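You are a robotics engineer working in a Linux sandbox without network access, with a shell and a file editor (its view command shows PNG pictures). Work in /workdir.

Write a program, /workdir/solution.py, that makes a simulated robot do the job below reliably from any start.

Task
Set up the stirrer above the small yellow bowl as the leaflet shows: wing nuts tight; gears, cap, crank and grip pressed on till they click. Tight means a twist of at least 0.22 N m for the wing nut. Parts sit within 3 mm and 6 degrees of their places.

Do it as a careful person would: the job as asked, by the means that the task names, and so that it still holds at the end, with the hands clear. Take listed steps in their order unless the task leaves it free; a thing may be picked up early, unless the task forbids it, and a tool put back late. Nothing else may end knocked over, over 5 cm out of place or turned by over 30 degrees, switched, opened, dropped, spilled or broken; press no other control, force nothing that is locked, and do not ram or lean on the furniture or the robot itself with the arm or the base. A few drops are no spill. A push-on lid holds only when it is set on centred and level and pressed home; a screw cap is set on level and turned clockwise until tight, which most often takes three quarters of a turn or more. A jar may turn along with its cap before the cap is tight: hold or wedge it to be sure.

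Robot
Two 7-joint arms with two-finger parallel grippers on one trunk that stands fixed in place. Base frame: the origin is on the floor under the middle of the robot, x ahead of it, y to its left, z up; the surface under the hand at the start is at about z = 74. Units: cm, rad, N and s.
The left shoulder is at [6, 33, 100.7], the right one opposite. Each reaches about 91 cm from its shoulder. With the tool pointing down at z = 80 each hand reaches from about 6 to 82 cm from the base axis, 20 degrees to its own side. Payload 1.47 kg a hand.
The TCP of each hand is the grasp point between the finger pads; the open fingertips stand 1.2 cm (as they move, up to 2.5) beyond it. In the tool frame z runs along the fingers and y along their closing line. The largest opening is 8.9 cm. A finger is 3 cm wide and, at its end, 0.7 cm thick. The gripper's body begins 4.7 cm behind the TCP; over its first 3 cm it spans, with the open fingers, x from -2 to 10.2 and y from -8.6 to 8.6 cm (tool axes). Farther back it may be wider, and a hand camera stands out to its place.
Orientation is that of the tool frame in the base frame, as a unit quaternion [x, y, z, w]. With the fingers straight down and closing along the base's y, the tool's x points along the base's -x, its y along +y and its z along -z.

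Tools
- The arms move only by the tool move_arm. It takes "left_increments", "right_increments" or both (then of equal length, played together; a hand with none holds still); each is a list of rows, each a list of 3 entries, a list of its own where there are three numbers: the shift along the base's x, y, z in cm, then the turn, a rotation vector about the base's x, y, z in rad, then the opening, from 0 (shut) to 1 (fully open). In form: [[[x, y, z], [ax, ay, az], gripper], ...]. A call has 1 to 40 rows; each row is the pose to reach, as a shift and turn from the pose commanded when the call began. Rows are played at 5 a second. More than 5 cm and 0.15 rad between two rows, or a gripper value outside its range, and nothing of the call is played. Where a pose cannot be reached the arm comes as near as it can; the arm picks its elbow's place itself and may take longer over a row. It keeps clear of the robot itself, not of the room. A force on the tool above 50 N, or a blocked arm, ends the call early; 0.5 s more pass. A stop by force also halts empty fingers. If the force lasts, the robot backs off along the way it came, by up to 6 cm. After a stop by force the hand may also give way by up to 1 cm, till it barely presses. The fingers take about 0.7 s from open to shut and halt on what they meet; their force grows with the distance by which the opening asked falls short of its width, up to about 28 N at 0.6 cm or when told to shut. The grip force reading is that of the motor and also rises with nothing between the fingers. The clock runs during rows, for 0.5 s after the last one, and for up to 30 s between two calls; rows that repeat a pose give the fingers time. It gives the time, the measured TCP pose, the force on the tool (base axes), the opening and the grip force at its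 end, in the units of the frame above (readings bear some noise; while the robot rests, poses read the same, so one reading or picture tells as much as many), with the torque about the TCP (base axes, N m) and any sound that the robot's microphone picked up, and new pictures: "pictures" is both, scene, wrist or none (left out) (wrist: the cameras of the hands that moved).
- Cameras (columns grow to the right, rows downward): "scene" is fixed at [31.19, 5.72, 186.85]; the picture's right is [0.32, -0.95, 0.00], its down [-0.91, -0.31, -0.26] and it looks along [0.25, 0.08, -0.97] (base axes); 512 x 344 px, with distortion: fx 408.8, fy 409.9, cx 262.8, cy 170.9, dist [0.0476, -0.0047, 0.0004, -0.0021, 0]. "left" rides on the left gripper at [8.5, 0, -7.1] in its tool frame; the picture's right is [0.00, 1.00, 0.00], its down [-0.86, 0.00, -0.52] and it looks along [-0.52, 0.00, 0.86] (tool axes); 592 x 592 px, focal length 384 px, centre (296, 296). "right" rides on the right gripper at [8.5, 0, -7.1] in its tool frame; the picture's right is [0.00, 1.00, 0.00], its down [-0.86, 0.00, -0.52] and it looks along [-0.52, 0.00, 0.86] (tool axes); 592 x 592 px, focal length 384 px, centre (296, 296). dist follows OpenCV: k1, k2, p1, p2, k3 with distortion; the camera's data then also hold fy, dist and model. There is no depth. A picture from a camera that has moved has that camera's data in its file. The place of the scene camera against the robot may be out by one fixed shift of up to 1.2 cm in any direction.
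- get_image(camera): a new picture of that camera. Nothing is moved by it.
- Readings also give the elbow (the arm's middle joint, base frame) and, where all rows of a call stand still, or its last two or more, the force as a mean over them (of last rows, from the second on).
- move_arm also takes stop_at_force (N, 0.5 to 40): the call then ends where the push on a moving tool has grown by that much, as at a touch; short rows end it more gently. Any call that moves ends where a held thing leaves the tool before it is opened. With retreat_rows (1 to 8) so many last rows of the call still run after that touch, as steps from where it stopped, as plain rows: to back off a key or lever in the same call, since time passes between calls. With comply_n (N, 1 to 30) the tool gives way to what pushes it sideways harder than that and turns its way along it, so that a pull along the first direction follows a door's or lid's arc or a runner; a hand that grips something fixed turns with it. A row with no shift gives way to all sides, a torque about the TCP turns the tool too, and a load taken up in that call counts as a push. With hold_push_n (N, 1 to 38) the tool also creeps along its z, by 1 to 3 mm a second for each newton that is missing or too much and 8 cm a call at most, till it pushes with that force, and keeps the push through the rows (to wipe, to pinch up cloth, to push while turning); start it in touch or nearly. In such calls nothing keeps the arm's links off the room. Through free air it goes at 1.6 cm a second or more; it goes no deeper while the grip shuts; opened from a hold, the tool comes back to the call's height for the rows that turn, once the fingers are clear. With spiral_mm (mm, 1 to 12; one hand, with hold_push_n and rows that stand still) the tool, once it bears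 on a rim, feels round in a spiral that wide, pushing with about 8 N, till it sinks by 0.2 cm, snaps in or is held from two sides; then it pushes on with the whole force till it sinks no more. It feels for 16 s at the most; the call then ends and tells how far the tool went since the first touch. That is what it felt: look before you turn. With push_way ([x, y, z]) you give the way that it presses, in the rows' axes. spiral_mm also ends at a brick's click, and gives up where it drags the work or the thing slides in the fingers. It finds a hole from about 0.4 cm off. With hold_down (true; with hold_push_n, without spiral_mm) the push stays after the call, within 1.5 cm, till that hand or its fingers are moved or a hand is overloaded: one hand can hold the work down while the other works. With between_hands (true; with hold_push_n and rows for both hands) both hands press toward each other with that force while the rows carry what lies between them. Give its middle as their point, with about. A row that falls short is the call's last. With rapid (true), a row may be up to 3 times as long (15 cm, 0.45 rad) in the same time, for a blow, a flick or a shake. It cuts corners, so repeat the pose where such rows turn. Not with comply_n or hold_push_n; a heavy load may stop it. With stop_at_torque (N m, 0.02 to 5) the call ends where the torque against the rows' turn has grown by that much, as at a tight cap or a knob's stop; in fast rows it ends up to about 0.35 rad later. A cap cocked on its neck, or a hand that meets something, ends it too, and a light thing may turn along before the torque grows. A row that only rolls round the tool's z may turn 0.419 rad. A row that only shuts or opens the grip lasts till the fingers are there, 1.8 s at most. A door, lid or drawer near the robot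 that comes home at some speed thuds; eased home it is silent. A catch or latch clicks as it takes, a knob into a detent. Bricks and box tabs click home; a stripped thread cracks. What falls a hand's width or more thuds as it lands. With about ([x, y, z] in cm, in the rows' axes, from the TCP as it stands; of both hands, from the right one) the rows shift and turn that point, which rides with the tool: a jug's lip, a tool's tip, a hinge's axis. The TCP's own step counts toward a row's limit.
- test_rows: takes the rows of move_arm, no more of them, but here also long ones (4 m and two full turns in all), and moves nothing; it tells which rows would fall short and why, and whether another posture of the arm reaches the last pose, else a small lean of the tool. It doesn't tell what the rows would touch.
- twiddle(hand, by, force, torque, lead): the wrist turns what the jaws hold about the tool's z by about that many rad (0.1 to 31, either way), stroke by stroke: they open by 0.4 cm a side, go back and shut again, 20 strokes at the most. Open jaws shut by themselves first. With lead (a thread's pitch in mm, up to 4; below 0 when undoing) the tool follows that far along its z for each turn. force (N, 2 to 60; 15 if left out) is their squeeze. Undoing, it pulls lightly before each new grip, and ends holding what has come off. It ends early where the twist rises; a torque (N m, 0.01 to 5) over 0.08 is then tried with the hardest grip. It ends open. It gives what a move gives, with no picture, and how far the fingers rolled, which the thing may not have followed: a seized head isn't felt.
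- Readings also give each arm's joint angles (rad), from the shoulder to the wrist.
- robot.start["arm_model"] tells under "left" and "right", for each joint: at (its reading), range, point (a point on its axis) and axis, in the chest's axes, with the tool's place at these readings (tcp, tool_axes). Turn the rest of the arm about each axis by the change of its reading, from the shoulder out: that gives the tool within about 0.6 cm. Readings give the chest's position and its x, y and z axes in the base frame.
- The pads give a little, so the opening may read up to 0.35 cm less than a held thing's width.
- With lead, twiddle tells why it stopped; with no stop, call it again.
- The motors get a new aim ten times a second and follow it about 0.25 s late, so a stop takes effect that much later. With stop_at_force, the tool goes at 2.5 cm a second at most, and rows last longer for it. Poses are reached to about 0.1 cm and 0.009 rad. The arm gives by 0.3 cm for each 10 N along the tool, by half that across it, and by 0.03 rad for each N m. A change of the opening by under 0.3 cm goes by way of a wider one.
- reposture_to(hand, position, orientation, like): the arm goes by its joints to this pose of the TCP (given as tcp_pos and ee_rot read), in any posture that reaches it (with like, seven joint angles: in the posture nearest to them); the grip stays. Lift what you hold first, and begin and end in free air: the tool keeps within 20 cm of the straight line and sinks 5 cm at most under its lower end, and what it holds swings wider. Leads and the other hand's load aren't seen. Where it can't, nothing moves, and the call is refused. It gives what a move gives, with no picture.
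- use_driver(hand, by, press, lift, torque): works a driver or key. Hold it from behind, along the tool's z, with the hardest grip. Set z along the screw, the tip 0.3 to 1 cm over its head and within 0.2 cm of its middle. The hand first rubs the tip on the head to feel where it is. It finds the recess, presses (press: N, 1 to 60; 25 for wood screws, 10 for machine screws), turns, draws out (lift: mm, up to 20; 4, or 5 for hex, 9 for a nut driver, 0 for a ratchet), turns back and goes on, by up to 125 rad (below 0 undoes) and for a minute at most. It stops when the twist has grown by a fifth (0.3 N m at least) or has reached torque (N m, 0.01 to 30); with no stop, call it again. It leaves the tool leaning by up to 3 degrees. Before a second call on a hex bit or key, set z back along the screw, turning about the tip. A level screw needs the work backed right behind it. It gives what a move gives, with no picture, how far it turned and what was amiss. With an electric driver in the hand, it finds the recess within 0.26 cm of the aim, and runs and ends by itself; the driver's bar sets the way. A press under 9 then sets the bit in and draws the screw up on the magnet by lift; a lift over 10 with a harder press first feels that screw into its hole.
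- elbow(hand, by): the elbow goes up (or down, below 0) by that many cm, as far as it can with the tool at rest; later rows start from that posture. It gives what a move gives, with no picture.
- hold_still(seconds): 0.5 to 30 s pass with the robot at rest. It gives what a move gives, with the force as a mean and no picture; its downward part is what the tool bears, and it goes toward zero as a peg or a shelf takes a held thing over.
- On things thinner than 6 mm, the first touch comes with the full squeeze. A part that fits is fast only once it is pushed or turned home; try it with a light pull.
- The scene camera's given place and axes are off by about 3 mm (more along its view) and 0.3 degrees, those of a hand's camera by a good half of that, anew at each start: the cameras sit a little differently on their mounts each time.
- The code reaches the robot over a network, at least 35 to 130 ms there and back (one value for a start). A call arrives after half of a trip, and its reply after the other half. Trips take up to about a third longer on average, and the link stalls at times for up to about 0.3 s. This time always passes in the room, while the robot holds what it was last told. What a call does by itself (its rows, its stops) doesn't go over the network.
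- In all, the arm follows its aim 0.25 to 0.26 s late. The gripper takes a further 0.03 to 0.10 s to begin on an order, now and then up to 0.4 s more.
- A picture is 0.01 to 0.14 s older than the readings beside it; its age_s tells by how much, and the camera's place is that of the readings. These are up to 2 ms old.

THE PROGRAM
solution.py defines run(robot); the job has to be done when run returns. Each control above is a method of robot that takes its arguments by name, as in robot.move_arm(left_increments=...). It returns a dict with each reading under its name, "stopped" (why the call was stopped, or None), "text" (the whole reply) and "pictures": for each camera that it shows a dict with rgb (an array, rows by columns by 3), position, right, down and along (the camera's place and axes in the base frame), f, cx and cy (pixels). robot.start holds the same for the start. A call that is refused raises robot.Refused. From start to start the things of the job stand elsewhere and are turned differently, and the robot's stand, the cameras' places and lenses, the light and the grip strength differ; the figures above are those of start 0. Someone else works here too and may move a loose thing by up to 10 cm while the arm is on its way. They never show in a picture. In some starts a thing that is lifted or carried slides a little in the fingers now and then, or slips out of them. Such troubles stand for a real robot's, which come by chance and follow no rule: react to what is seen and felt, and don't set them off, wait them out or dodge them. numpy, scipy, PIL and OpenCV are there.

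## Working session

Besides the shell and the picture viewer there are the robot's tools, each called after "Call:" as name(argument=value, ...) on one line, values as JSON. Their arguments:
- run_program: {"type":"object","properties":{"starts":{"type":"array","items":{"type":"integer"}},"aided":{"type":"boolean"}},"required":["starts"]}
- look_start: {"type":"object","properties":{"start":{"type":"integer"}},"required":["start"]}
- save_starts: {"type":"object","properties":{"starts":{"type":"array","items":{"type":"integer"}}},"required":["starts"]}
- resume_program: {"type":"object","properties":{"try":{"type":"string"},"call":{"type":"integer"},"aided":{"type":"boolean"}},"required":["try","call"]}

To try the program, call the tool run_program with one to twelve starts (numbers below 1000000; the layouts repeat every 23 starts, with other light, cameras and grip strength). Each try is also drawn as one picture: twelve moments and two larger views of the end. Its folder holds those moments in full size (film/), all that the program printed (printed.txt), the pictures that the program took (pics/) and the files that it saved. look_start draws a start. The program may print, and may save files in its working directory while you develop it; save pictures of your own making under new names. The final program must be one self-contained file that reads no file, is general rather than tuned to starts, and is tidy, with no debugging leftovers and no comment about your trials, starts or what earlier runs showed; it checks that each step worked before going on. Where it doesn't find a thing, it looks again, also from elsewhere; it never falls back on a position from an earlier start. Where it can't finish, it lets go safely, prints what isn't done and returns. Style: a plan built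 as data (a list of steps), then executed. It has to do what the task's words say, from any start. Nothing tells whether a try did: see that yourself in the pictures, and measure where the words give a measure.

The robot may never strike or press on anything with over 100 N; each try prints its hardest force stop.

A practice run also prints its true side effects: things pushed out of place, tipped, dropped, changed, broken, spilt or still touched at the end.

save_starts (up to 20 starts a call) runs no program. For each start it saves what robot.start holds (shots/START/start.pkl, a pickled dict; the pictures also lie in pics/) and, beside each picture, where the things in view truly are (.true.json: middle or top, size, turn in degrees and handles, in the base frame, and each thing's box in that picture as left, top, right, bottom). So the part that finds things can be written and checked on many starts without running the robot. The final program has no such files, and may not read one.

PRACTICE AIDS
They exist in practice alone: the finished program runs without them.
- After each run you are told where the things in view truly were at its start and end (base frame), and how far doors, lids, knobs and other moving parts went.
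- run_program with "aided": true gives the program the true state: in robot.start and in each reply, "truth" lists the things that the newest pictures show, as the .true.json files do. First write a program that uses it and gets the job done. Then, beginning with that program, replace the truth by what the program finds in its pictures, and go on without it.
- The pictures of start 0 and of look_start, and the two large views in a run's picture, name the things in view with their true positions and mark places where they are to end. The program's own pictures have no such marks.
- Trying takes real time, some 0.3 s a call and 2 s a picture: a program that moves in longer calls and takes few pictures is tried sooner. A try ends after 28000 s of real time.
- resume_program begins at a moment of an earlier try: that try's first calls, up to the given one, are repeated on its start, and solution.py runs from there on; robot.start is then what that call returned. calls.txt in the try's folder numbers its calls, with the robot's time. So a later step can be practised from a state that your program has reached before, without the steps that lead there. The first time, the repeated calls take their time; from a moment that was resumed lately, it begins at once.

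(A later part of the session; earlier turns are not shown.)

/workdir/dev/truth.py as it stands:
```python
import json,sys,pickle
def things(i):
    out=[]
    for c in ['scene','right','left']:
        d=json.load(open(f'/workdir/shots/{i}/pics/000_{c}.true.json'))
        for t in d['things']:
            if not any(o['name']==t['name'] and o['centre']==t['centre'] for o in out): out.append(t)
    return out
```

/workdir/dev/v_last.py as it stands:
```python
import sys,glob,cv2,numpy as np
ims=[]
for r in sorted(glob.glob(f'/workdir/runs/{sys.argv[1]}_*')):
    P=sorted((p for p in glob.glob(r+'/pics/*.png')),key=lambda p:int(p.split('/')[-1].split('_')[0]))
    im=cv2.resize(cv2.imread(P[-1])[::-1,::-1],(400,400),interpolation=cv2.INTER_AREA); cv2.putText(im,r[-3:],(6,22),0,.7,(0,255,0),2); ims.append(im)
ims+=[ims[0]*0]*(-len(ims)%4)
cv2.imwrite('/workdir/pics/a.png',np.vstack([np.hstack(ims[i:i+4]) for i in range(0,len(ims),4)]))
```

```bash
cd /workdir; cmp solution.py dev/solution_044.py && echo same; wc solution.py; export OMP_NUM_THREADS=1 OPENBLAS_NUM_THREADS=1; python dev/v_last.py 044; ls -la pics/a.png
```

```text
same
  2462  15562 127712 solution.py
-rw-r--r-- 1 agent agent 2222282 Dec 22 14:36 pics/a.png
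```

View /workdir/pics/a.png

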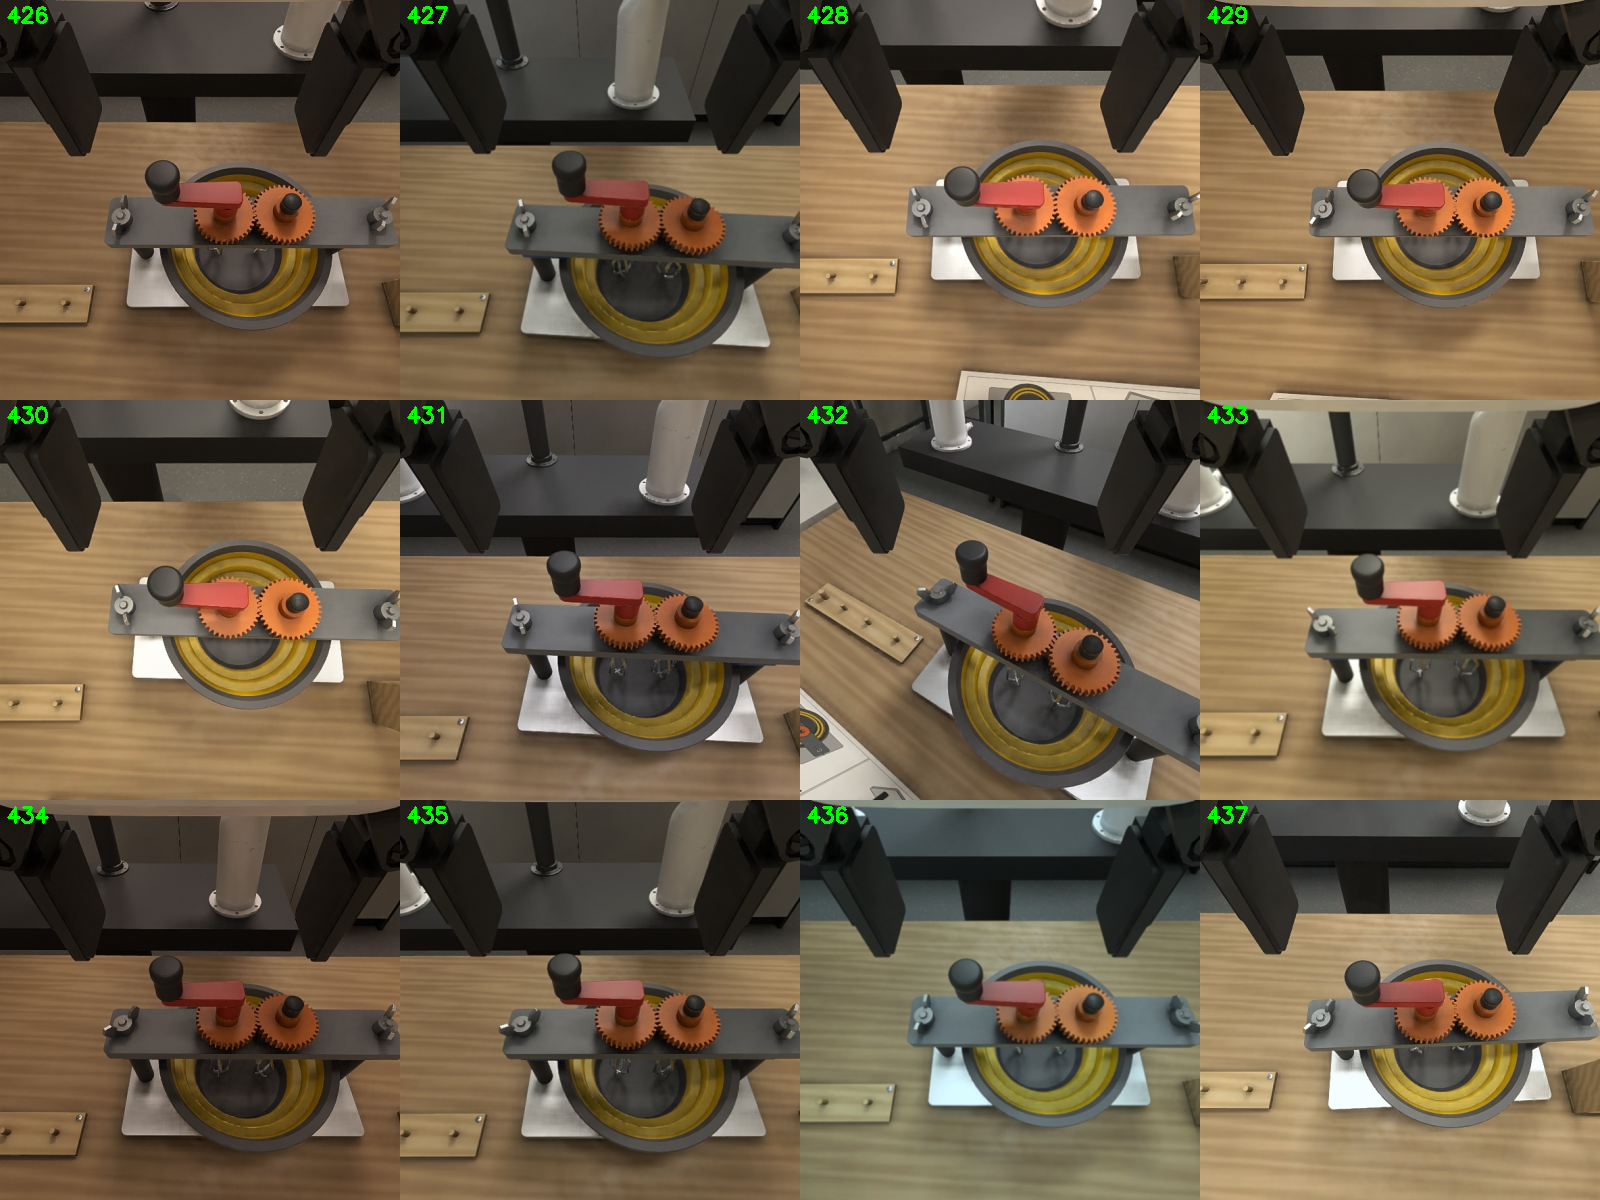

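Call:
run_program(starts=[438,439,440,441,442,443,444,445,446,447,448,449])

```text
start 438: the program ran to its end; ended at 1037 s after 525 calls; force stops 0; side effects: none; picture: runs/045_start438/film.png
truly, at the start (base frame, cm): stirrer base middle [62.9, 22.0, 81.7], turned -85.0 degrees; small folding bowl middle [44.5, 55.1, 78.1], turned 139.0 degrees; stirrer bridge middle [34.4, 20.9, 74.6], turned -90.0 degrees; red beater middle [71.0, 51.3, 75.7], turned -91.0 degrees; long pillar middle [72.9, -13.4, 78.1], turned -120.0 degrees; rim clamp middle [71.1, -6.2, 74.5], turned -156.0 degrees; short spacer middle [40.3, -23.9, 75.1], turned -117.0 degrees; white beater middle [46.3, 36.7, 75.7], turned 5.0 degrees; long pillar middle [63.0, -26.8, 75.0], turned -178.0 degrees; rim clamp middle [52.6, 1.0, 74.5], turned 70.0 degrees; short spacer middle [41.2, 8.9, 75.1], turned -166.0 degrees; wing nut middle [46.0, 23.0, 75.1], turned 92.0 degrees; wing nut middle [69.8, 1.5, 75.1], turned -70.0 degrees; beater gear middle [47.3, 15.8, 75.0], turned 97.0 degrees; beater gear middle [41.2, 1.0, 75.0], turned 155.0 degrees; spindle cap middle [34.5, -25.6, 74.7], turned -116.0 degrees
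truly, at the end (base frame, cm): stirrer base middle [62.8, 22.0, 81.7], turned -85.0 degrees; small folding bowl middle [62.8, 22.1, 79.5], turned 115.0 degrees; stirrer bridge middle [62.8, 22.0, 87.3], turned -85.0 degrees; red beater middle [63.0, 19.2, 84.9], turned 32.0 degrees; long pillar middle [61.7, 34.9, 79.5], turned -142.0 degrees; rim clamp middle [63.8, 10.6, 84.0], turned 94.0 degrees; white beater middle [62.6, 24.8, 84.4], turned 20.0 degrees; long pillar middle [63.9, 9.2, 79.5], turned 72.0 degrees; wing nut middle [61.7, 34.8, 89.0], turned 14.0 degrees; wing nut middle [63.9, 9.3, 89.0], turned -49.0 degrees; beater gear middle [63.0, 19.2, 90.3], turned 103.0 degrees; beater gear middle [62.6, 24.8, 90.3], turned 141.0 degrees; spindle cap middle [62.6, 24.8, 92.1], turned -62.0 degrees; stirrer crank middle [63.2, 16.9, 93.5], turned -86.0 degrees; crank grip middle [63.3, 14.2, 95.7], turned 67.0 degrees
red beater: the left arm was stopped: stopped in row 3 (left hand): the force on the tool changed by as much as was asked; the commanded pose now lies on the row's line, as far along as the tool got
the stirrer is set up

start 439: the program ran to its end; ended at 1076 s after 555 calls; force stops 0; side effects: none; picture: runs/045_start439/film.png
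truly, at the start (base frame, cm): stirrer base middle [47.8, 17.7, 81.7], turned -97.0 degrees; small folding bowl middle [37.2, 61.1, 78.1], turned 47.0 degrees; stirrer bridge middle [31.9, 20.8, 74.6], turned 94.0 degrees; red beater middle [58.2, 39.0, 83.1], turned 167.0 degrees; long pillar middle [63.7, -8.5, 78.1], turned 84.0 degrees; rim clamp middle [41.7, -21.0, 74.5], turned -132.0 degrees; short spacer middle [45.1, -10.0, 75.1], turned 109.0 degrees; white beater middle [48.1, 39.6, 75.8], turned 94.0 degrees; long pillar middle [37.3, -13.7, 78.1], turned 67.0 degrees; rim clamp middle [49.8, -21.3, 74.5], turned -71.0 degrees; short spacer middle [63.8, 4.8, 75.1], turned -149.0 degrees; wing nut middle [50.3, -3.4, 75.1], turned -108.0 degrees; wing nut middle [31.4, -20.1, 75.1], turned -132.0 degrees; beater gear middle [30.3, -0.9, 75.0], turned -97.0 degrees; beater gear middle [35.2, -32.5, 75.0], turned -12.0 degrees; stirrer crank middle [64.7, -17.2, 75.6], turned -63.0 degrees
truly, at the end (base frame, cm): stirrer base middle [47.8, 17.7, 81.7], turned -97.0 degrees; small folding bowl middle [47.8, 18.0, 79.5], turned -4.0 degrees; stirrer bridge middle [47.8, 17.8, 87.3], turned 83.0 degrees; red beater middle [47.5, 15.0, 84.9], turned 103.0 degrees; long pillar middle [46.1, 5.1, 79.5], turned 131.0 degrees; rim clamp middle [49.3, 29.2, 84.0], turned -97.0 degrees; white beater middle [48.3, 20.6, 84.4], turned -146.0 degrees; long pillar middle [49.4, 30.4, 79.5], turned -169.0 degrees; rim clamp middle [46.3, 6.3, 84.0], turned 82.0 degrees; short spacer middle [49.4, 30.4, 85.6], turned -119.0 degrees; wing nut middle [49.4, 30.4, 89.0], turned -69.0 degrees; wing nut middle [46.2, 5.0, 89.0], turned -91.0 degrees; beater gear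 middle [48.3, 20.6, 90.3], turned -62.0 degrees; beater gear middle [47.5, 15.0, 90.3], turned 43.0 degrees; spindle cap middle [48.3, 20.6, 92.1], turned -85.0 degrees; stirrer crank middle [47.2, 12.7, 93.5], turned -98.0 degrees
bridge: the fingers missed the bridge
white beater: the fingers missed the white beater
the stirrer is set up

start 440: the program ran to its end; ended at 1065 s after 580 calls; force stops 0; side effects: none; picture: runs/045_start440/film.png
truly, at the start (base frame, cm): stirrer base middle [50.0, 20.0, 81.7], turned -90.0 degrees; small folding bowl middle [41.2, 58.4, 78.1], turned -134.0 degrees; stirrer bridge middle [31.1, 24.2, 74.6], turned -87.0 degrees; red beater middle [51.6, 41.0, 75.7], turned -1.0 degrees; long pillar middle [63.5, -14.6, 78.1], turned 56.0 degrees; rim clamp middle [46.9, -27.9, 74.5], turned 123.0 degrees; short spacer middle [62.8, 24.1, 75.1], turned 120.0 degrees; white beater middle [62.6, 50.9, 75.7], turned 16.0 degrees; long pillar middle [45.2, -18.1, 78.1], turned -128.0 degrees; rim clamp middle [64.7, -2.0, 74.5], turned 82.0 degrees; short spacer middle [36.5, -21.9, 75.1], turned 87.0 degrees; wing nut middle [49.0, -12.4, 75.1], turned 43.0 degrees; wing nut middle [43.2, -4.2, 75.1], turned -53.0 degrees; beater gear middle [32.2, -4.9, 75.0], turned -141.0 degrees; beater gear middle [35.0, -14.6, 75.0], turned 42.0 degrees; spindle cap middle [38.2, -30.2, 74.7], turned 51.0 degrees
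truly, at the end (base frame, cm): stirrer base middle [49.9, 20.1, 81.7], turned -90.0 degrees; small folding bowl middle [49.7, 20.0, 79.5], turned 76.0 degrees; stirrer bridge middle [49.9, 20.1, 87.3], turned -90.0 degrees; red beater middle [49.9, 17.2, 84.9], turned -172.0 degrees; long pillar middle [50.1, 7.2, 79.5], turned 133.0 degrees; rim clamp middle [50.0, 8.5, 84.0], turned 90.0 degrees; white beater middle [49.9, 22.8, 84.4], turned -62.0 degrees; long pillar middle [49.9, 32.8, 79.5], turned -43.0 degrees; rim clamp middle [49.8, 31.5, 84.0], turned -90.0 degrees; wing nut middle [50.0, 7.3, 89.0], turned 62.0 degrees; wing nut middle [49.9, 32.9, 89.0], turned -32.0 degrees; beater gear middle [49.9, 17.2, 90.3], turned -104.0 degrees; beater gear middle [49.9, 22.8, 90.3], turned 41.0 degrees; spindle cap middle [49.9, 22.8, 92.1], turned 142.0 degrees; stirrer crank middle [49.9, 14.9, 93.5], turned -89.0 degrees; crank grip middle [50.0, 12.2, 95.7], turned -25.0 degrees
the stirrer is set up

start 441: the program ran to its end; ended at 1115 s after 595 calls; force stops 0; side effects: none; picture: runs/045_start441/film.png
truly, at the start (base frame, cm): stirrer base middle [44.0, 10.5, 81.7], turned -90.0 degrees; small folding bowl middle [35.1, 46.8, 78.1], turned 65.0 degrees; stirrer bridge middle [28.9, 15.9, 74.6], turned -97.0 degrees; red beater middle [63.2, 36.1, 75.8], turned -123.0 degrees; long pillar middle [34.7, -45.7, 78.1], turned 46.0 degrees; rim clamp middle [40.6, -18.9, 74.5], turned -126.0 degrees; short spacer middle [56.8, 7.9, 75.1], turned 133.0 degrees; white beater middle [63.2, 25.2, 75.7], turned -38.0 degrees; long pillar middle [36.0, -30.2, 78.1], turned 77.0 degrees; rim clamp middle [52.6, -39.1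, 74.5], turned -51.0 degrees; short spacer middle [46.5, -11.4, 75.1], turned 82.0 degrees; wing nut middle [57.0, -21.6, 75.1], turned 21.0 degrees; beater gear middle [31.3, -14.0, 75.0], turned 100.0 degrees; beater gear middle [31.2, -23.0, 75.0], turned 170.0 degrees; spindle cap middle [67.0, -19.2, 74.7], turned -141.0 degrees; stirrer crank middle [41.8, -27.6, 75.6], turned 138.0 degrees
truly, at the end (base frame, cm): stirrer base middle [44.0, 10.5, 81.7], turned -91.0 degrees; small folding bowl middle [44.1, 10.6, 79.5], turned 46.0 degrees; stirrer bridge middle [44.0, 10.5, 87.3], turned -90.0 degrees; red beater middle [44.0, 7.7, 84.9], turned -23.0 degrees; short spacer middle [43.8, -2.4, 85.6], turned 140.0 degrees; white beater middle [44.0, 13.4, 84.4], turned -99.0 degrees; long pillar middle [43.9, -2.4, 79.5], turned 160.0 degrees; rim clamp middle [43.9, -1.0, 84.0], turned 90.0 degrees; wing nut middle [43.8, -2.3, 89.0], turned 17.0 degrees; beater gear middle [44.0, 13.4, 90.3], turned -178.0 degrees; beater gear middle [44.0, 7.7, 90.3], turned -136.0 degrees; stirrer crank middle [43.9, 5.4, 93.5], turned -91.0 degrees; crank grip middle [43.9, 2.7, 95.7], turned -136.0 degrees
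clearing: the fingers missed the bridge
the stirrer is set up

start 442: the program ran to its end; ended at 1839 s after 819 calls; force stops 1, the hardest at 50 N; side effects: none; picture: runs/045_start442/film.png
truly, at the start (base frame, cm): stirrer base middle [52.2, 30.6, 81.7], turned -91.0 degrees; small folding bowl middle [36.8, 69.2, 78.1], turned 177.0 degrees; stirrer bridge middle [35.6, 34.6, 74.6], turned -76.0 degrees; red beater middle [64.8, 48.1, 75.7], turned -27.0 degrees; long pillar middle [66.3, 29.6, 78.1], turned -131.0 degrees; rim clamp middle [48.0, -11.6, 74.5], turned 67.0 degrees; short spacer middle [67.9, -10.4, 75.1], turned -4.0 degrees; white beater middle [57.3, 72.6, 75.7], turned -84.0 degrees; long pillar middle [64.8, 18.8, 78.1], turned -128.0 degrees; rim clamp middle [30.7, -15.7, 74.5], turned -41.0 degrees; short spacer middle [48.5, -2.2, 75.1], turned -149.0 degrees; wing nut middle [36.3, -23.2, 75.1], turned 8.0 degrees; wing nut middle [74.1, -4.7, 75.1], turned -34.0 degrees; beater gear middle [39.4, 4.8, 75.0], turned -143.0 degrees; beater gear middle [65.0, 8.5, 75.0], turned 39.0 degrees; spindle cap middle [34.6, 11.8, 74.7], turned 24.0 degrees
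truly, at the end (base frame, cm): stirrer base middle [52.1, 30.6, 81.7], turned -91.0 degrees; small folding bowl middle [52.1, 30.7, 79.5], turned 101.0 degrees; stirrer bridge middle [52.2, 30.7, 87.3], turned -91.0 degrees; red beater middle [52.1, 27.9, 84.9], turned -81.0 degrees; long pillar middle [52.2, 43.5, 79.5], turned -23.0 degrees; rim clamp middle [52.3, 42.2, 84.0], turned -90.0 degrees; white beater middle [52.3, 33.5, 84.4], turned -142.0 degrees; long pillar middle [52.0, 17.9, 79.5], turned -80.0 degrees; rim clamp middle [52.0, 19.2, 84.0], turned 90.0 degrees; short spacer middle [52.3, 43.4, 85.6], turned -159.0 degrees; wing nut middle [52.3, 43.4, 89.0], turned -19.0 degrees; wing nut middle [52.0, 17.8, 89.0], turned 167.0 degrees; beater gear middle [52.3, 33.5, 90.3], turned -67.0 degrees; beater gear middle [52.1, 27.9, 90.3], turned 65.0 degrees; spindle cap middle [52.3, 33.5, 92.1], turned 67.0 degrees; stirrer crank middle [52.2, 25.5, 93.5], turned -89.0 degrees
right wing nut: the wing nut slipped out
right wing nut: the fingers missed the wing nut
right wing nut: the fingers missed the wing nut
right wing nut: the fingers missed the wing nut
right wing nut: the fingers missed the wing nut
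right wing nut: there is no way to take the wing nut
right wing nut: no wing nut is in sight
right wing nut: the fingers missed the wing nut
right wing nut: the fingers missed the wing nut
white beater: the white beater slipped out
the stirrer is set up

start 443: the program ran to its end; ended at 1227 s after 671 calls; force stops 0; side effects: none; picture: runs/045_start443/film.png
truly, at the start (base frame, cm): stirrer base middle [61.0, 17.9, 81.7], turned -82.0 degrees; small folding bowl middle [45.5, 53.5, 78.1], turned 98.0 degrees; stirrer bridge middle [45.1, 15.7, 74.6], turned -82.0 degrees; red beater middle [46.2, 31.2, 75.7], turned 54.0 degrees; long pillar middle [42.8, -27.1, 78.1], turned 59.0 degrees; rim clamp middle [68.5, -17.7, 74.5], turned 130.0 degrees; short spacer middle [72.0, -27.8, 75.1], turned -114.0 degrees; white beater middle [39.1, 30.5, 76.3], turned -101.0 degrees; long pillar middle [34.2, 3.0, 78.1], turned -126.0 degrees; rim clamp middle [48.1, -19.5, 74.5], turned 0.0 degrees; short spacer middle [40.0, -6.2, 75.1], turned 147.0 degrees; wing nut middle [34.8, -23.4, 75.1], turned 15.0 degrees; wing nut middle [36.7, -18.2, 75.1], turned 90.0 degrees; beater gear middle [73.4, -5.3, 75.0], turned -99.0 degrees; beater gear middle [59.9, -34.9, 75.0], turned -17.0 degrees; spindle cap middle [49.8, -6.7, 74.7], turned -27.0 degrees
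truly, at the end (base frame, cm): stirrer base middle [60.8, 17.9, 81.7], turned -82.0 degrees; small folding bowl middle [60.8, 18.0, 79.5], turned 77.0 degrees; stirrer bridge middle [60.8, 17.9, 87.3], turned 98.0 degrees; red beater middle [61.2, 15.1, 84.9], turned 158.0 degrees; long pillar middle [62.6, 5.2, 79.5], turned 136.0 degrees; rim clamp middle [62.4, 6.5, 84.0], turned 98.0 degrees; white beater middle [60.4, 20.7, 84.4], turned -47.0 degrees; long pillar middle [59.1, 30.5, 79.5], turned -145.0 degrees; rim clamp middle [59.2, 29.3, 84.0], turned -82.0 degrees; short spacer middle [59.0, 30.5, 85.6], turned -167.0 degrees; wing nut middle [62.6, 5.2, 89.0], turned 79.0 degrees; wing nut middle [59.0, 30.6, 89.0], turned 143.0 degrees; beater gear middle [60.4, 20.7, 90.3], turned -96.0 degrees; beater gear middle [61.2, 15.1, 90.3], turned -2.0 degrees; spindle cap middle [60.4, 20.7, 92.1], turned -10.0 degrees; stirrer crank middle [61.5, 12.7, 93.5], turned -81.0 degrees
right pillar: the fingers missed the pillar
right pillar: the fingers missed the pillar
right pillar: the pillar is not where it was
right rim clamp: the fingers missed the rim clamp
crank: the white beater stood aslant
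grip: the crank was askew
the stirrer is set up

start 444: the program ran to its end; ended at 1039 s after 562 calls; force stops 0; side effects: none; picture: runs/045_start444/film.png
truly, at the start (base frame, cm): stirrer base middle [49.5, 15.7, 81.7], turned -87.0 degrees; small folding bowl middle [39.9, 48.5, 78.1], turned -1.0 degrees; stirrer bridge middle [33.2, 14.3, 74.6], turned -103.0 degrees; red beater middle [59.8, 58.6, 75.7], turned -59.0 degrees; long pillar middle [64.1, 12.1, 78.1], turned 70.0 degrees; rim clamp middle [62.4, 28.3, 74.5], turned -28.0 degrees; short spacer middle [65.5, -13.9, 75.1], turned -37.0 degrees; white beater middle [64.0, 44.4, 75.7], turned 33.0 degrees; long pillar middle [62.1, 0.4, 78.1], turned 85.0 degrees; rim clamp middle [33.3, -33.6, 74.5], turned 168.0 degrees; short spacer middle [44.1, -5.3, 75.1], turned 130.0 degrees; wing nut middle [64.7, -4.0, 75.1], turned 1.0 degrees; wing nut middle [44.4, -15.1, 75.1], turned -63.0 degrees; beater gear middle [41.1, -24.0, 75.0], turned 18.0 degrees; beater gear middle [31.9, -19.0, 75.0], turned -4.0 degrees; spindle cap middle [36.0, -12.6, 74.7], turned 120.0 degrees
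truly, at the end (base frame, cm): stirrer base middle [49.4, 15.7, 81.7], turned -87.0 degrees; small folding bowl middle [49.4, 15.8, 79.5], turned -27.0 degrees; stirrer bridge middle [49.5, 15.6, 87.3], turned -87.0 degrees; red beater middle [49.6, 12.9, 84.9], turned -43.0 degrees; long pillar middle [48.7, 28.5, 79.5], turned 26.0 degrees; rim clamp middle [48.8, 27.1, 84.0], turned -87.0 degrees; white beater middle [49.3, 18.4, 84.4], turned -25.0 degrees; long pillar middle [50.2, 2.9, 79.5], turned 87.0 degrees; rim clamp middle [50.1, 4.2, 84.0], turned 94.0 degrees; wing nut middle [50.2, 2.9, 89.0], turned 23.0 degrees; wing nut middle [48.7, 28.5, 89.0], turned -51.0 degrees; beater gear middle [49.6, 12.9, 90.3], turned 51.0 degrees; beater gear middle [49.3, 18.4, 90.3], turned 56.0 degrees; spindle cap middle [49.3, 18.4, 92.1], turned 156.0 degrees; stirrer crank middle [49.7, 10.5, 93.5], turned -88.0 degrees; crank grip middle [49.8, 7.9, 95.7], turned -139.0 degrees
grip: the fingers missed the grip
the stirrer is set up

start 445: the program ran to its end; ended at 1151 s after 623 calls; force stops 0; side effects: none; picture: runs/045_start445/film.png
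truly, at the start (base frame, cm): stirrer base middle [44.7, 14.3, 81.7], turned -90.0 degrees; small folding bowl middle [33.2, 48.8, 78.1], turned -95.0 degrees; stirrer bridge middle [28.3, 18.8, 74.6], turned -107.0 degrees; red beater middle [60.8, 49.7, 75.7], turned -38.0 degrees; long pillar middle [67.0, -15.1, 78.1], turned 174.0 degrees; rim clamp middle [46.1, -14.3, 74.5], turned -7.0 degrees; short spacer middle [58.1, 1.4, 75.1], turned -173.0 degrees; white beater middle [61.0, 55.7, 75.8], turned -49.0 degrees; long pillar middle [58.1, -22.4, 78.1], turned -167.0 degrees; rim clamp middle [43.8, -24.2, 74.5], turned 102.0 degrees; short spacer middle [25.2, 0.9, 75.1], turned -8.0 degrees; wing nut middle [29.0, -24.9, 75.1], turned 68.0 degrees; wing nut middle [43.4, -33.5, 75.1], turned 120.0 degrees; beater gear middle [36.3, -24.6, 75.0], turned -104.0 degrees; beater gear middle [29.6, -14.9, 75.0], turned -97.0 degrees; spindle cap middle [60.1, -11.0, 74.7], turned -62.0 degrees
truly, at the end (base frame, cm): stirrer base middle [44.6, 14.2, 81.7], turned -90.0 degrees; small folding bowl middle [44.5, 14.2, 79.5], turned -139.0 degrees; stirrer bridge middle [44.5, 14.2, 87.3], turned -90.0 degrees; red beater middle [44.5, 11.5, 84.9], turned -120.0 degrees; long pillar middle [44.5, 27.0, 79.5], turned 157.0 degrees; rim clamp middle [44.6, 25.8, 84.0], turned -90.0 degrees; short spacer middle [44.7, 27.0, 85.6], turned -152.0 degrees; white beater middle [44.6, 17.0, 84.4], turned -145.0 degrees; long pillar middle [44.5, 1.5, 79.5], turned -99.0 degrees; rim clamp middle [44.5, 2.7, 84.0], turned 90.0 degrees; wing nut middle [44.6, 27.0, 89.0], turned -44.0 degrees; wing nut middle [44.5, 1.4, 89.0], turned -172.0 degrees; beater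 gear middle [44.6, 17.0, 90.3], turned -69.0 degrees; beater gear middle [44.5, 11.5, 90.3], turned -69.0 degrees; spindle cap middle [44.6, 17.0, 92.1], turned -36.0 degrees; stirrer crank middle [44.6, 9.1, 93.5], turned -89.0 degrees
the stirrer is set up

start 446: the program ran to its end; ended at 1247 s after 679 calls; force stops 0; side effects: none; picture: runs/045_start446/film.png
truly, at the start (base frame, cm): stirrer base middle [57.8, 15.7, 81.7], turned 97.0 degrees; small folding bowl middle [45.5, 51.6, 78.1], turned 44.0 degrees; stirrer bridge middle [74.8, 18.1, 74.6], turned -89.0 degrees; red beater middle [82.9, 47.7, 75.7], turned -161.0 degrees; long pillar middle [49.9, -28.0, 78.1], turned -145.0 degrees; rim clamp middle [55.5, -7.5, 74.5], turned -179.0 degrees; short spacer middle [46.2, -14.1, 75.1], turned -32.0 degrees; white beater middle [67.1, 55.5, 75.8], turned 70.0 degrees; long pillar middle [61.4, -16.5, 78.1], turned 93.0 degrees; rim clamp middle [44.2, 11.3, 74.5], turned 98.0 degrees; short spacer middle [43.5, 4.1, 75.1], turned 54.0 degrees; wing nut middle [49.9, -34.6, 75.1], turned 135.0 degrees; wing nut middle [48.3, -5.6, 75.1], turned -170.0 degrees; beater gear middle [74.1, -15.0, 75.0], turned -23.0 degrees; beater gear middle [40.3, -16.7, 75.0], turned -180.0 degrees; spindle cap middle [39.5, -6.5, 74.7], turned 150.0 degrees
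truly, at the end (base frame, cm): stirrer base middle [57.8, 15.7, 81.7], turned 97.0 degrees; small folding bowl middle [57.6, 15.8, 79.5], turned 19.0 degrees; stirrer bridge middle [57.8, 15.7, 87.3], turned -83.0 degrees; red beater middle [58.1, 13.0, 84.9], turned 143.0 degrees; long pillar middle [59.4, 3.0, 79.5], turned -79.0 degrees; rim clamp middle [56.4, 27.1, 84.0], turned -83.0 degrees; white beater middle [57.4, 18.5, 84.4], turned -157.0 degrees; long pillar middle [56.3, 28.4, 79.5], turned 55.0 degrees; rim clamp middle [59.3, 4.3, 84.0], turned 97.0 degrees; wing nut middle [59.4, 3.0, 89.0], turned 109.0 degrees; wing nut middle [56.2, 28.4, 89.0], turned 153.0 degrees; beater gear middle [58.1, 13.0, 90.3], turned 8.0 degrees; beater gear middle [57.4, 18.5, 90.3], turned -147.0 degrees; spindle cap middle [57.4, 18.5, 92.1], turned -171.0 degrees; stirrer crank middle [58.4, 10.7, 93.5], turned -83.0 degrees; crank grip middle [58.7, 8.0, 95.7], turned -105.0 degrees
clearing: the fingers missed the rim clamp
right rim clamp: the place is out of reach
right wing nut: the wing nut slipped out
grip: the grip slipped out
the stirrer is set up

start 447: the program ran to its end; ended at 1103 s after 583 calls; force stops 0; side effects: none; picture: runs/045_start447/film.png
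truly, at the start (base frame, cm): stirrer base middle [50.3, 17.1, 81.7], turned -86.0 degrees; small folding bowl middle [41.3, 53.2, 78.1], turned 92.0 degrees; stirrer bridge middle [36.3, 17.9, 74.6], turned -89.0 degrees; red beater middle [30.0, 37.8, 75.7], turned -19.0 degrees; long pillar middle [30.7, -22.4, 78.1], turned -166.0 degrees; rim clamp middle [27.8, -4.9, 74.5], turned 78.0 degrees; short spacer middle [49.7, -14.7, 75.1], turned -85.0 degrees; white beater middle [64.0, 52.5, 75.7], turned -149.0 degrees; long pillar middle [74.3, -16.6, 78.1], turned -145.0 degrees; rim clamp middle [43.9, -2.2, 74.5], turned 155.0 degrees; short spacer middle [42.4, -28.1, 75.1], turned -36.0 degrees; wing nut middle [37.1, -31.9, 75.1], turned 151.0 degrees; wing nut middle [44.9, -9.2, 75.1], turned 147.0 degrees; beater gear middle [30.4, -13.9, 75.0], turned 131.0 degrees; beater gear middle [49.0, -32.8, 75.0], turned 84.0 degrees; spindle cap middle [50.5, -4.7, 74.7], turned -23.0 degrees
truly, at the end (base frame, cm): stirrer base middle [50.3, 17.2, 81.7], turned -86.0 degrees; small folding bowl middle [50.2, 17.0, 79.5], turned 158.0 degrees; stirrer bridge middle [50.2, 17.1, 87.3], turned -86.0 degrees; red beater middle [50.5, 14.4, 84.9], turned 20.0 degrees; long pillar middle [49.3, 30.0, 79.5], turned -84.0 degrees; rim clamp middle [51.1, 5.7, 84.0], turned 95.0 degrees; short spacer middle [49.3, 30.0, 85.6], turned -26.0 degrees; white beater middle [50.0, 19.9, 84.4], turned -109.0 degrees; long pillar middle [51.3, 4.4, 79.5], turned -107.0 degrees; rim clamp middle [49.5, 28.6, 84.0], turned -85.0 degrees; short spacer middle [51.2, 4.4, 85.6], turned -8.0 degrees; wing nut middle [51.3, 4.4, 89.0], turned -172.0 degrees; wing nut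 middle [49.3, 29.9, 89.0], turned 124.0 degrees; beater gear middle [50.0, 19.9, 90.3], turned -130.0 degrees; beater gear middle [50.5, 14.4, 90.3], turned 136.0 degrees; spindle cap middle [50.0, 19.9, 92.1], turned 13.0 degrees
bowl: the fingers missed the bowl
the stirrer is set up

start 448: the program ran to its end; ended at 1098 s after 556 calls; force stops 0; side effects: none; picture: runs/045_start448/film.png
truly, at the start (base frame, cm): stirrer base middle [50.0, 15.0, 81.7], turned -90.0 degrees; small folding bowl middle [39.4, 50.0, 78.1], turned 109.0 degrees; stirrer bridge middle [34.6, 16.5, 74.6], turned -90.0 degrees; red beater middle [65.5, 38.2, 75.8], turned -44.0 degrees; long pillar middle [45.4, -14.8, 78.1], turned 150.0 degrees; rim clamp middle [28.5, 3.1, 74.5], turned 88.0 degrees; short spacer middle [40.1, 12.6, 75.1], turned -5.0 degrees; white beater middle [67.0, 42.8, 75.6], turned 139.0 degrees; long pillar middle [43.5, -21.1, 78.1], turned 17.0 degrees; rim clamp middle [45.7, -37.9, 74.5], turned -168.0 degrees; short spacer middle [64.8, -3.5, 75.1], turned 169.0 degrees; wing nut middle [33.7, -23.7, 75.1], turned 179.0 degrees; wing nut middle [45.8, -4.9, 75.1], turned -83.0 degrees; beater gear middle [35.7, -8.2, 75.0], turned -17.0 degrees; beater gear middle [45.5, -30.2, 75.0], turned -124.0 degrees; spindle cap middle [65.6, -22.7, 74.7], turned 3.0 degrees
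truly, at the end (base frame, cm): stirrer base middle [49.9, 15.0, 81.7], turned -90.0 degrees; small folding bowl middle [49.9, 14.9, 79.5], turned 93.0 degrees; stirrer bridge middle [49.9, 15.0, 87.3], turned -90.0 degrees; red beater middle [49.8, 12.2, 84.9], turned -134.0 degrees; rim clamp middle [49.9, 26.5, 84.0], turned -90.0 degrees; short spacer middle [49.9, 27.8, 85.6], turned 124.0 degrees; white beater middle [49.8, 17.9, 84.4], turned -45.0 degrees; wing nut middle [49.9, 27.8, 89.0], turned 149.0 degrees; wing nut middle [49.9, 2.2, 89.0], turned -71.0 degrees; beater gear middle [49.8, 17.9, 90.3], turned -23.0 degrees; beater gear middle [49.8, 12.2, 90.3], turned -86.0 degrees; spindle cap middle [49.8, 17.9, 92.1], turned 150.0 degrees; stirrer crank middle [49.8, 9.9, 93.5], turned -89.0 degrees; crank grip middle [49.9, 7.2, 95.7], turned -115.0 degrees
the stirrer is set up

start 449: the program ran to its end; ended at 1041 s after 555 calls; force stops 0; side effects: none; picture: runs/045_start449/film.png
truly, at the start (base frame, cm): stirrer base middle [55.0, 15.0, 81.7], turned -90.0 degrees; small folding bowl middle [41.6, 52.0, 78.1], turned -32.0 degrees; stirrer bridge middle [39.0, 15.0, 74.6], turned -90.0 degrees; red beater middle [48.7, 32.1, 76.3], turned 22.0 degrees; long pillar middle [77.0, -26.4, 78.1], turned -27.0 degrees; rim clamp middle [67.5, 21.4, 74.5], turned 43.0 degrees; short spacer middle [38.6, -3.0, 75.1], turned 108.0 degrees; white beater middle [72.4, 50.8, 75.7], turned -55.0 degrees; long pillar middle [47.7, -3.2, 78.1], turned 98.0 degrees; rim clamp middle [75.1, -18.8, 74.5], turned -100.0 degrees; short spacer middle [53.1, -20.4, 75.1], turned -82.0 degrees; wing nut middle [34.4, -36.4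, 75.1], turned 13.0 degrees; wing nut middle [49.0, -9.5, 75.1], turned 152.0 degrees; beater gear middle [56.4, -31.7, 75.0], turned 151.0 degrees; beater gear middle [41.7, -22.6, 75.0], turned -76.0 degrees; spindle cap middle [73.7, -11.4, 74.7], turned 5.0 degrees
truly, at the end (base frame, cm): stirrer base middle [54.9, 15.0, 81.7], turned -90.0 degrees; small folding bowl middle [55.0, 15.1, 79.5], turned -105.0 degrees; stirrer bridge middle [54.9, 15.0, 87.3], turned -90.0 degrees; red beater middle [54.9, 12.2, 84.9], turned -147.0 degrees; long pillar middle [54.9, 2.1, 79.5], turned 17.0 degrees; white beater middle [55.0, 17.8, 84.4], turned -134.0 degrees; rim clamp middle [55.0, 3.4, 84.0], turned 87.0 degrees; short spacer middle [54.9, 2.2, 85.6], turned -68.0 degrees; wing nut middle [54.9, 2.2, 89.0], turned -1.0 degrees; wing nut middle [55.0, 27.8, 89.0], turned 145.0 degrees; beater gear middle [54.9, 12.2, 90.3], turned 75.0 degrees; beater gear middle [55.0, 17.8, 90.3], turned -45.0 degrees; spindle cap middle [55.0, 17.8, 92.1], turned 78.0 degrees; stirrer crank middle [54.9, 9.8, 93.5], turned -91.0 degrees; crank grip middle [54.9, 7.2, 95.7], turned -29.0 degrees
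the stirrer is set up
```

```bash
cd /workdir; export OMP_NUM_THREADS=1 OPENBLAS_NUM_THREADS=1; cat dev/t_centre.py; python dev/t_centre.py 045; python dev/t_centre.py 044; python dev/v_last.py 045; ls runs/045_start439 runs/045_start439/film | head -60; ls runs/045_start439/pics | wc -l
```

```text
"""t_centre.py batch... : the bowl's offset from the base's middle, from the last pictures of runs"""
exec(open('/workdir/dev/base.py').read())
from truth import things as truth
def pictures(r):
    P=sorted(glob.glob(r+'/pics/*.png'),key=lambda p:int(p.split('/')[-1].split('_')[0]))
    return [p for p in P if 'scene' not in p]
def view_of(p,arms):
    d=json.load(open(p[:-4]+'.json')); d['rgb']=cv2.imread(p)[...,::-1]; d['position']=np.array(d['position']); n=p[:-4].split('_')[-1]
    return View(d,arms.setdefault(n,fake_arm(n)))
def measure(r):
    i=int(r.split('start')[1])%23; g=[t for t in truth(i) if t['name']=='stirrer base'][0]
    yaw=np.radians(g['yaw']); yaw+=np.pi*(np.sin(yaw)<0)
    base=Thing(BASE,frame((*g['centre'][:2],TABLE))@turn(Z*yaw)); arms={}; P=pictures(r)
    S=[view_of(p,arms) for p in P if 3<int(p.split('/')[-1].split('_')[0])<30][:9]
    fit([],S,(),(16,12,8,5,3,2),arms=list(arms.values())); fit([base],S,(),(8,5,4,3,2,2)); fit([base],S,(),(4,3,2,2),arms=list(arms.values()))
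    out=[]
    for V in ([view_of(p,arms) for p in P[-3:]],):
        M={'base':base}
        for s in make_plan(): M[s.name]=Thing(s.shape,M[s.carrier].pose@s.seat)
        O=list(M.values()); bowl=M['bowl']
        fit([base,bowl],V,O,(8,6,4,3,2,2,2),[FLAT,FLAT])
        out.append((apply(inverse(base.pose),bowl.pose[:3,3])[:2],edge_match([base],V,O),edge_match([bowl],V,O)))
    return out
if __name__=='__main__':
  for b in sys.argv[1:]:
    for r in sorted(glob.glob(f'/workdir/runs/{b}*')):
        print(r[-12:],*[f'{o.round(2)} |{np.linalg.norm(o):.2f}| {a:.2f} {b:.2f}' for o,a,b in measure(r)],flush=True)
045_start438 [ 0.13 -0.08] |0.16| 0.41 0.74
045_start439 [ 0.23 -0.03] |0.24| 0.45 0.83
045_start440 [-0.07  0.18] |0.20| 0.56 0.84
045_start441 [ 0.12 -0.14] |0.19| 0.36 0.71
045_start442 [0.08 0.08] |0.12| 0.43 0.80
045_start443 [0.09 0.08] |0.12| 0.31 0.43
045_start444 [ 0.04 -0.01] |0.04| 0.38 0.82
045_start445 [-0.01  0.04] |0.04| 0.35 0.79
045_start446 [0.12 0.15] |0.19| 0.54 0.83
045_start447 [-0.15  0.08] |0.17| 0.42 0.77
045_start448 [-0.11  0.02] |0.11| 0.41 0.77
045_start449 [ 0.14 -0.14] |0.20| 0.48 0.81
044_start426 [ 0.21 -0.06] |0.22| 0.44 0.81
044_start427 [-0.12  0.01] |0.12| 0.40 0.79
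044_start428 [0.13 0.03] |0.13| 0.47 0.75
044_start429 [ 0.01 -0.04] |0.04| 0.45 0.81
044_start430 [-0.    0.06] |0.06| 0.54 0.81
044_start431 [0.22 0.11] |0.24| 0.47 0.82
044_start432 [-0.03 -0.01] |0.03| 0.38 0.82
044_start433 [0.01 0.05] |0.05| 0.35 0.72
044_start434 [ 0.09 -0.05] |0.10| 0.41 0.82
044_start435 [-0.03  0.01] |0.03| 0.39 0.82
044_start436 [0.13 0.09] |0.16| 0.45 0.76
044_start437 [0.02 0.  ] |0.02| 0.43 0.77
runs/045_start439:
calls.txt
film
film.png
pics
printed.txt
solution.py

runs/045_start439/film:
00_0s.png
01_72s.png
02_97s.png
03_143s.png
04_200s.png
05_282s.png
06_350s.png
07_484s.png
08_663s.png
09_869s.png
10_964s.png
11_1076s.png
206
```

```bash
cd /workdir; ls src; grep -n "bowl" -i src/*.py | grep -n "def \|^src/00\|BOWL" | head -60
```

```text
00_head.py
10_geometry.py
20_shapes.py
30_sight.py
40_arm.py
50_room.py
60_grasps.py
70_work.py
80_plan.py
1:src/00_head.py:1:"""Sets up the bowl stirrer as its leaflet shows."""
2:src/20_shapes.py:141:BOWL = Shape("bowl", [lathe((9.98, 7.5), (9.98, 8.2))], [circle(8.81, 6.95), circle(6.03, 1.83)],
3:src/20_shapes.py:145:BOWL.cloud = np.vstack([circle(radius, z) for radius, z in (
4:src/50_room.py:289:        side = -1 if shape in (BOWL, WHITE, RED) else 1
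5:src/50_room.py:296:LARGE = ((LEAFLET, (18, 0), (14, 14), np.arange(-0.2, 0.21, 0.02)), (BOWL, (-8, 30), (25, 30), None),
7:src/70_work.py:76:    spin = np.cross(across, line[:3, 2]) * (across @ line[:3, 2]) * (part.shape is not BOWL)
8:src/70_work.py:206:        return next((other for other in near if other.shape is not BOWL and is_free(other)), None)
9:src/70_work.py:295:        if part.shape is BOWL:
10:src/70_work.py:328:        part, rim = arm.held, arm.held.shape is BOWL
11:src/70_work.py:473:                guided = step.shape is not BOWL and (arm.pose - goal)[2, 3] < step.depth - 0.45
12:src/70_work.py:562:        seat = self.mounted[step.carrier].pose @ step.seat @ reach.spin @ shift(y=RIM_SHIFT * (step.shape is BOWL))
13:src/70_work.py:604:        others, play, fits = self.others(part), 0.3 if step.shape is BOWL else 0.1, []
14:src/70_work.py:714:            if part.shape is not BOWL and self.cleared.count(part) < 2 and self.is_crowded(part):
15:src/80_plan.py:5:    plan, level = [Step("bowl", BOWL, "base", shift(z=PLATE_TOP), 1.5, enough=0.28)], PLATE_TOP
```

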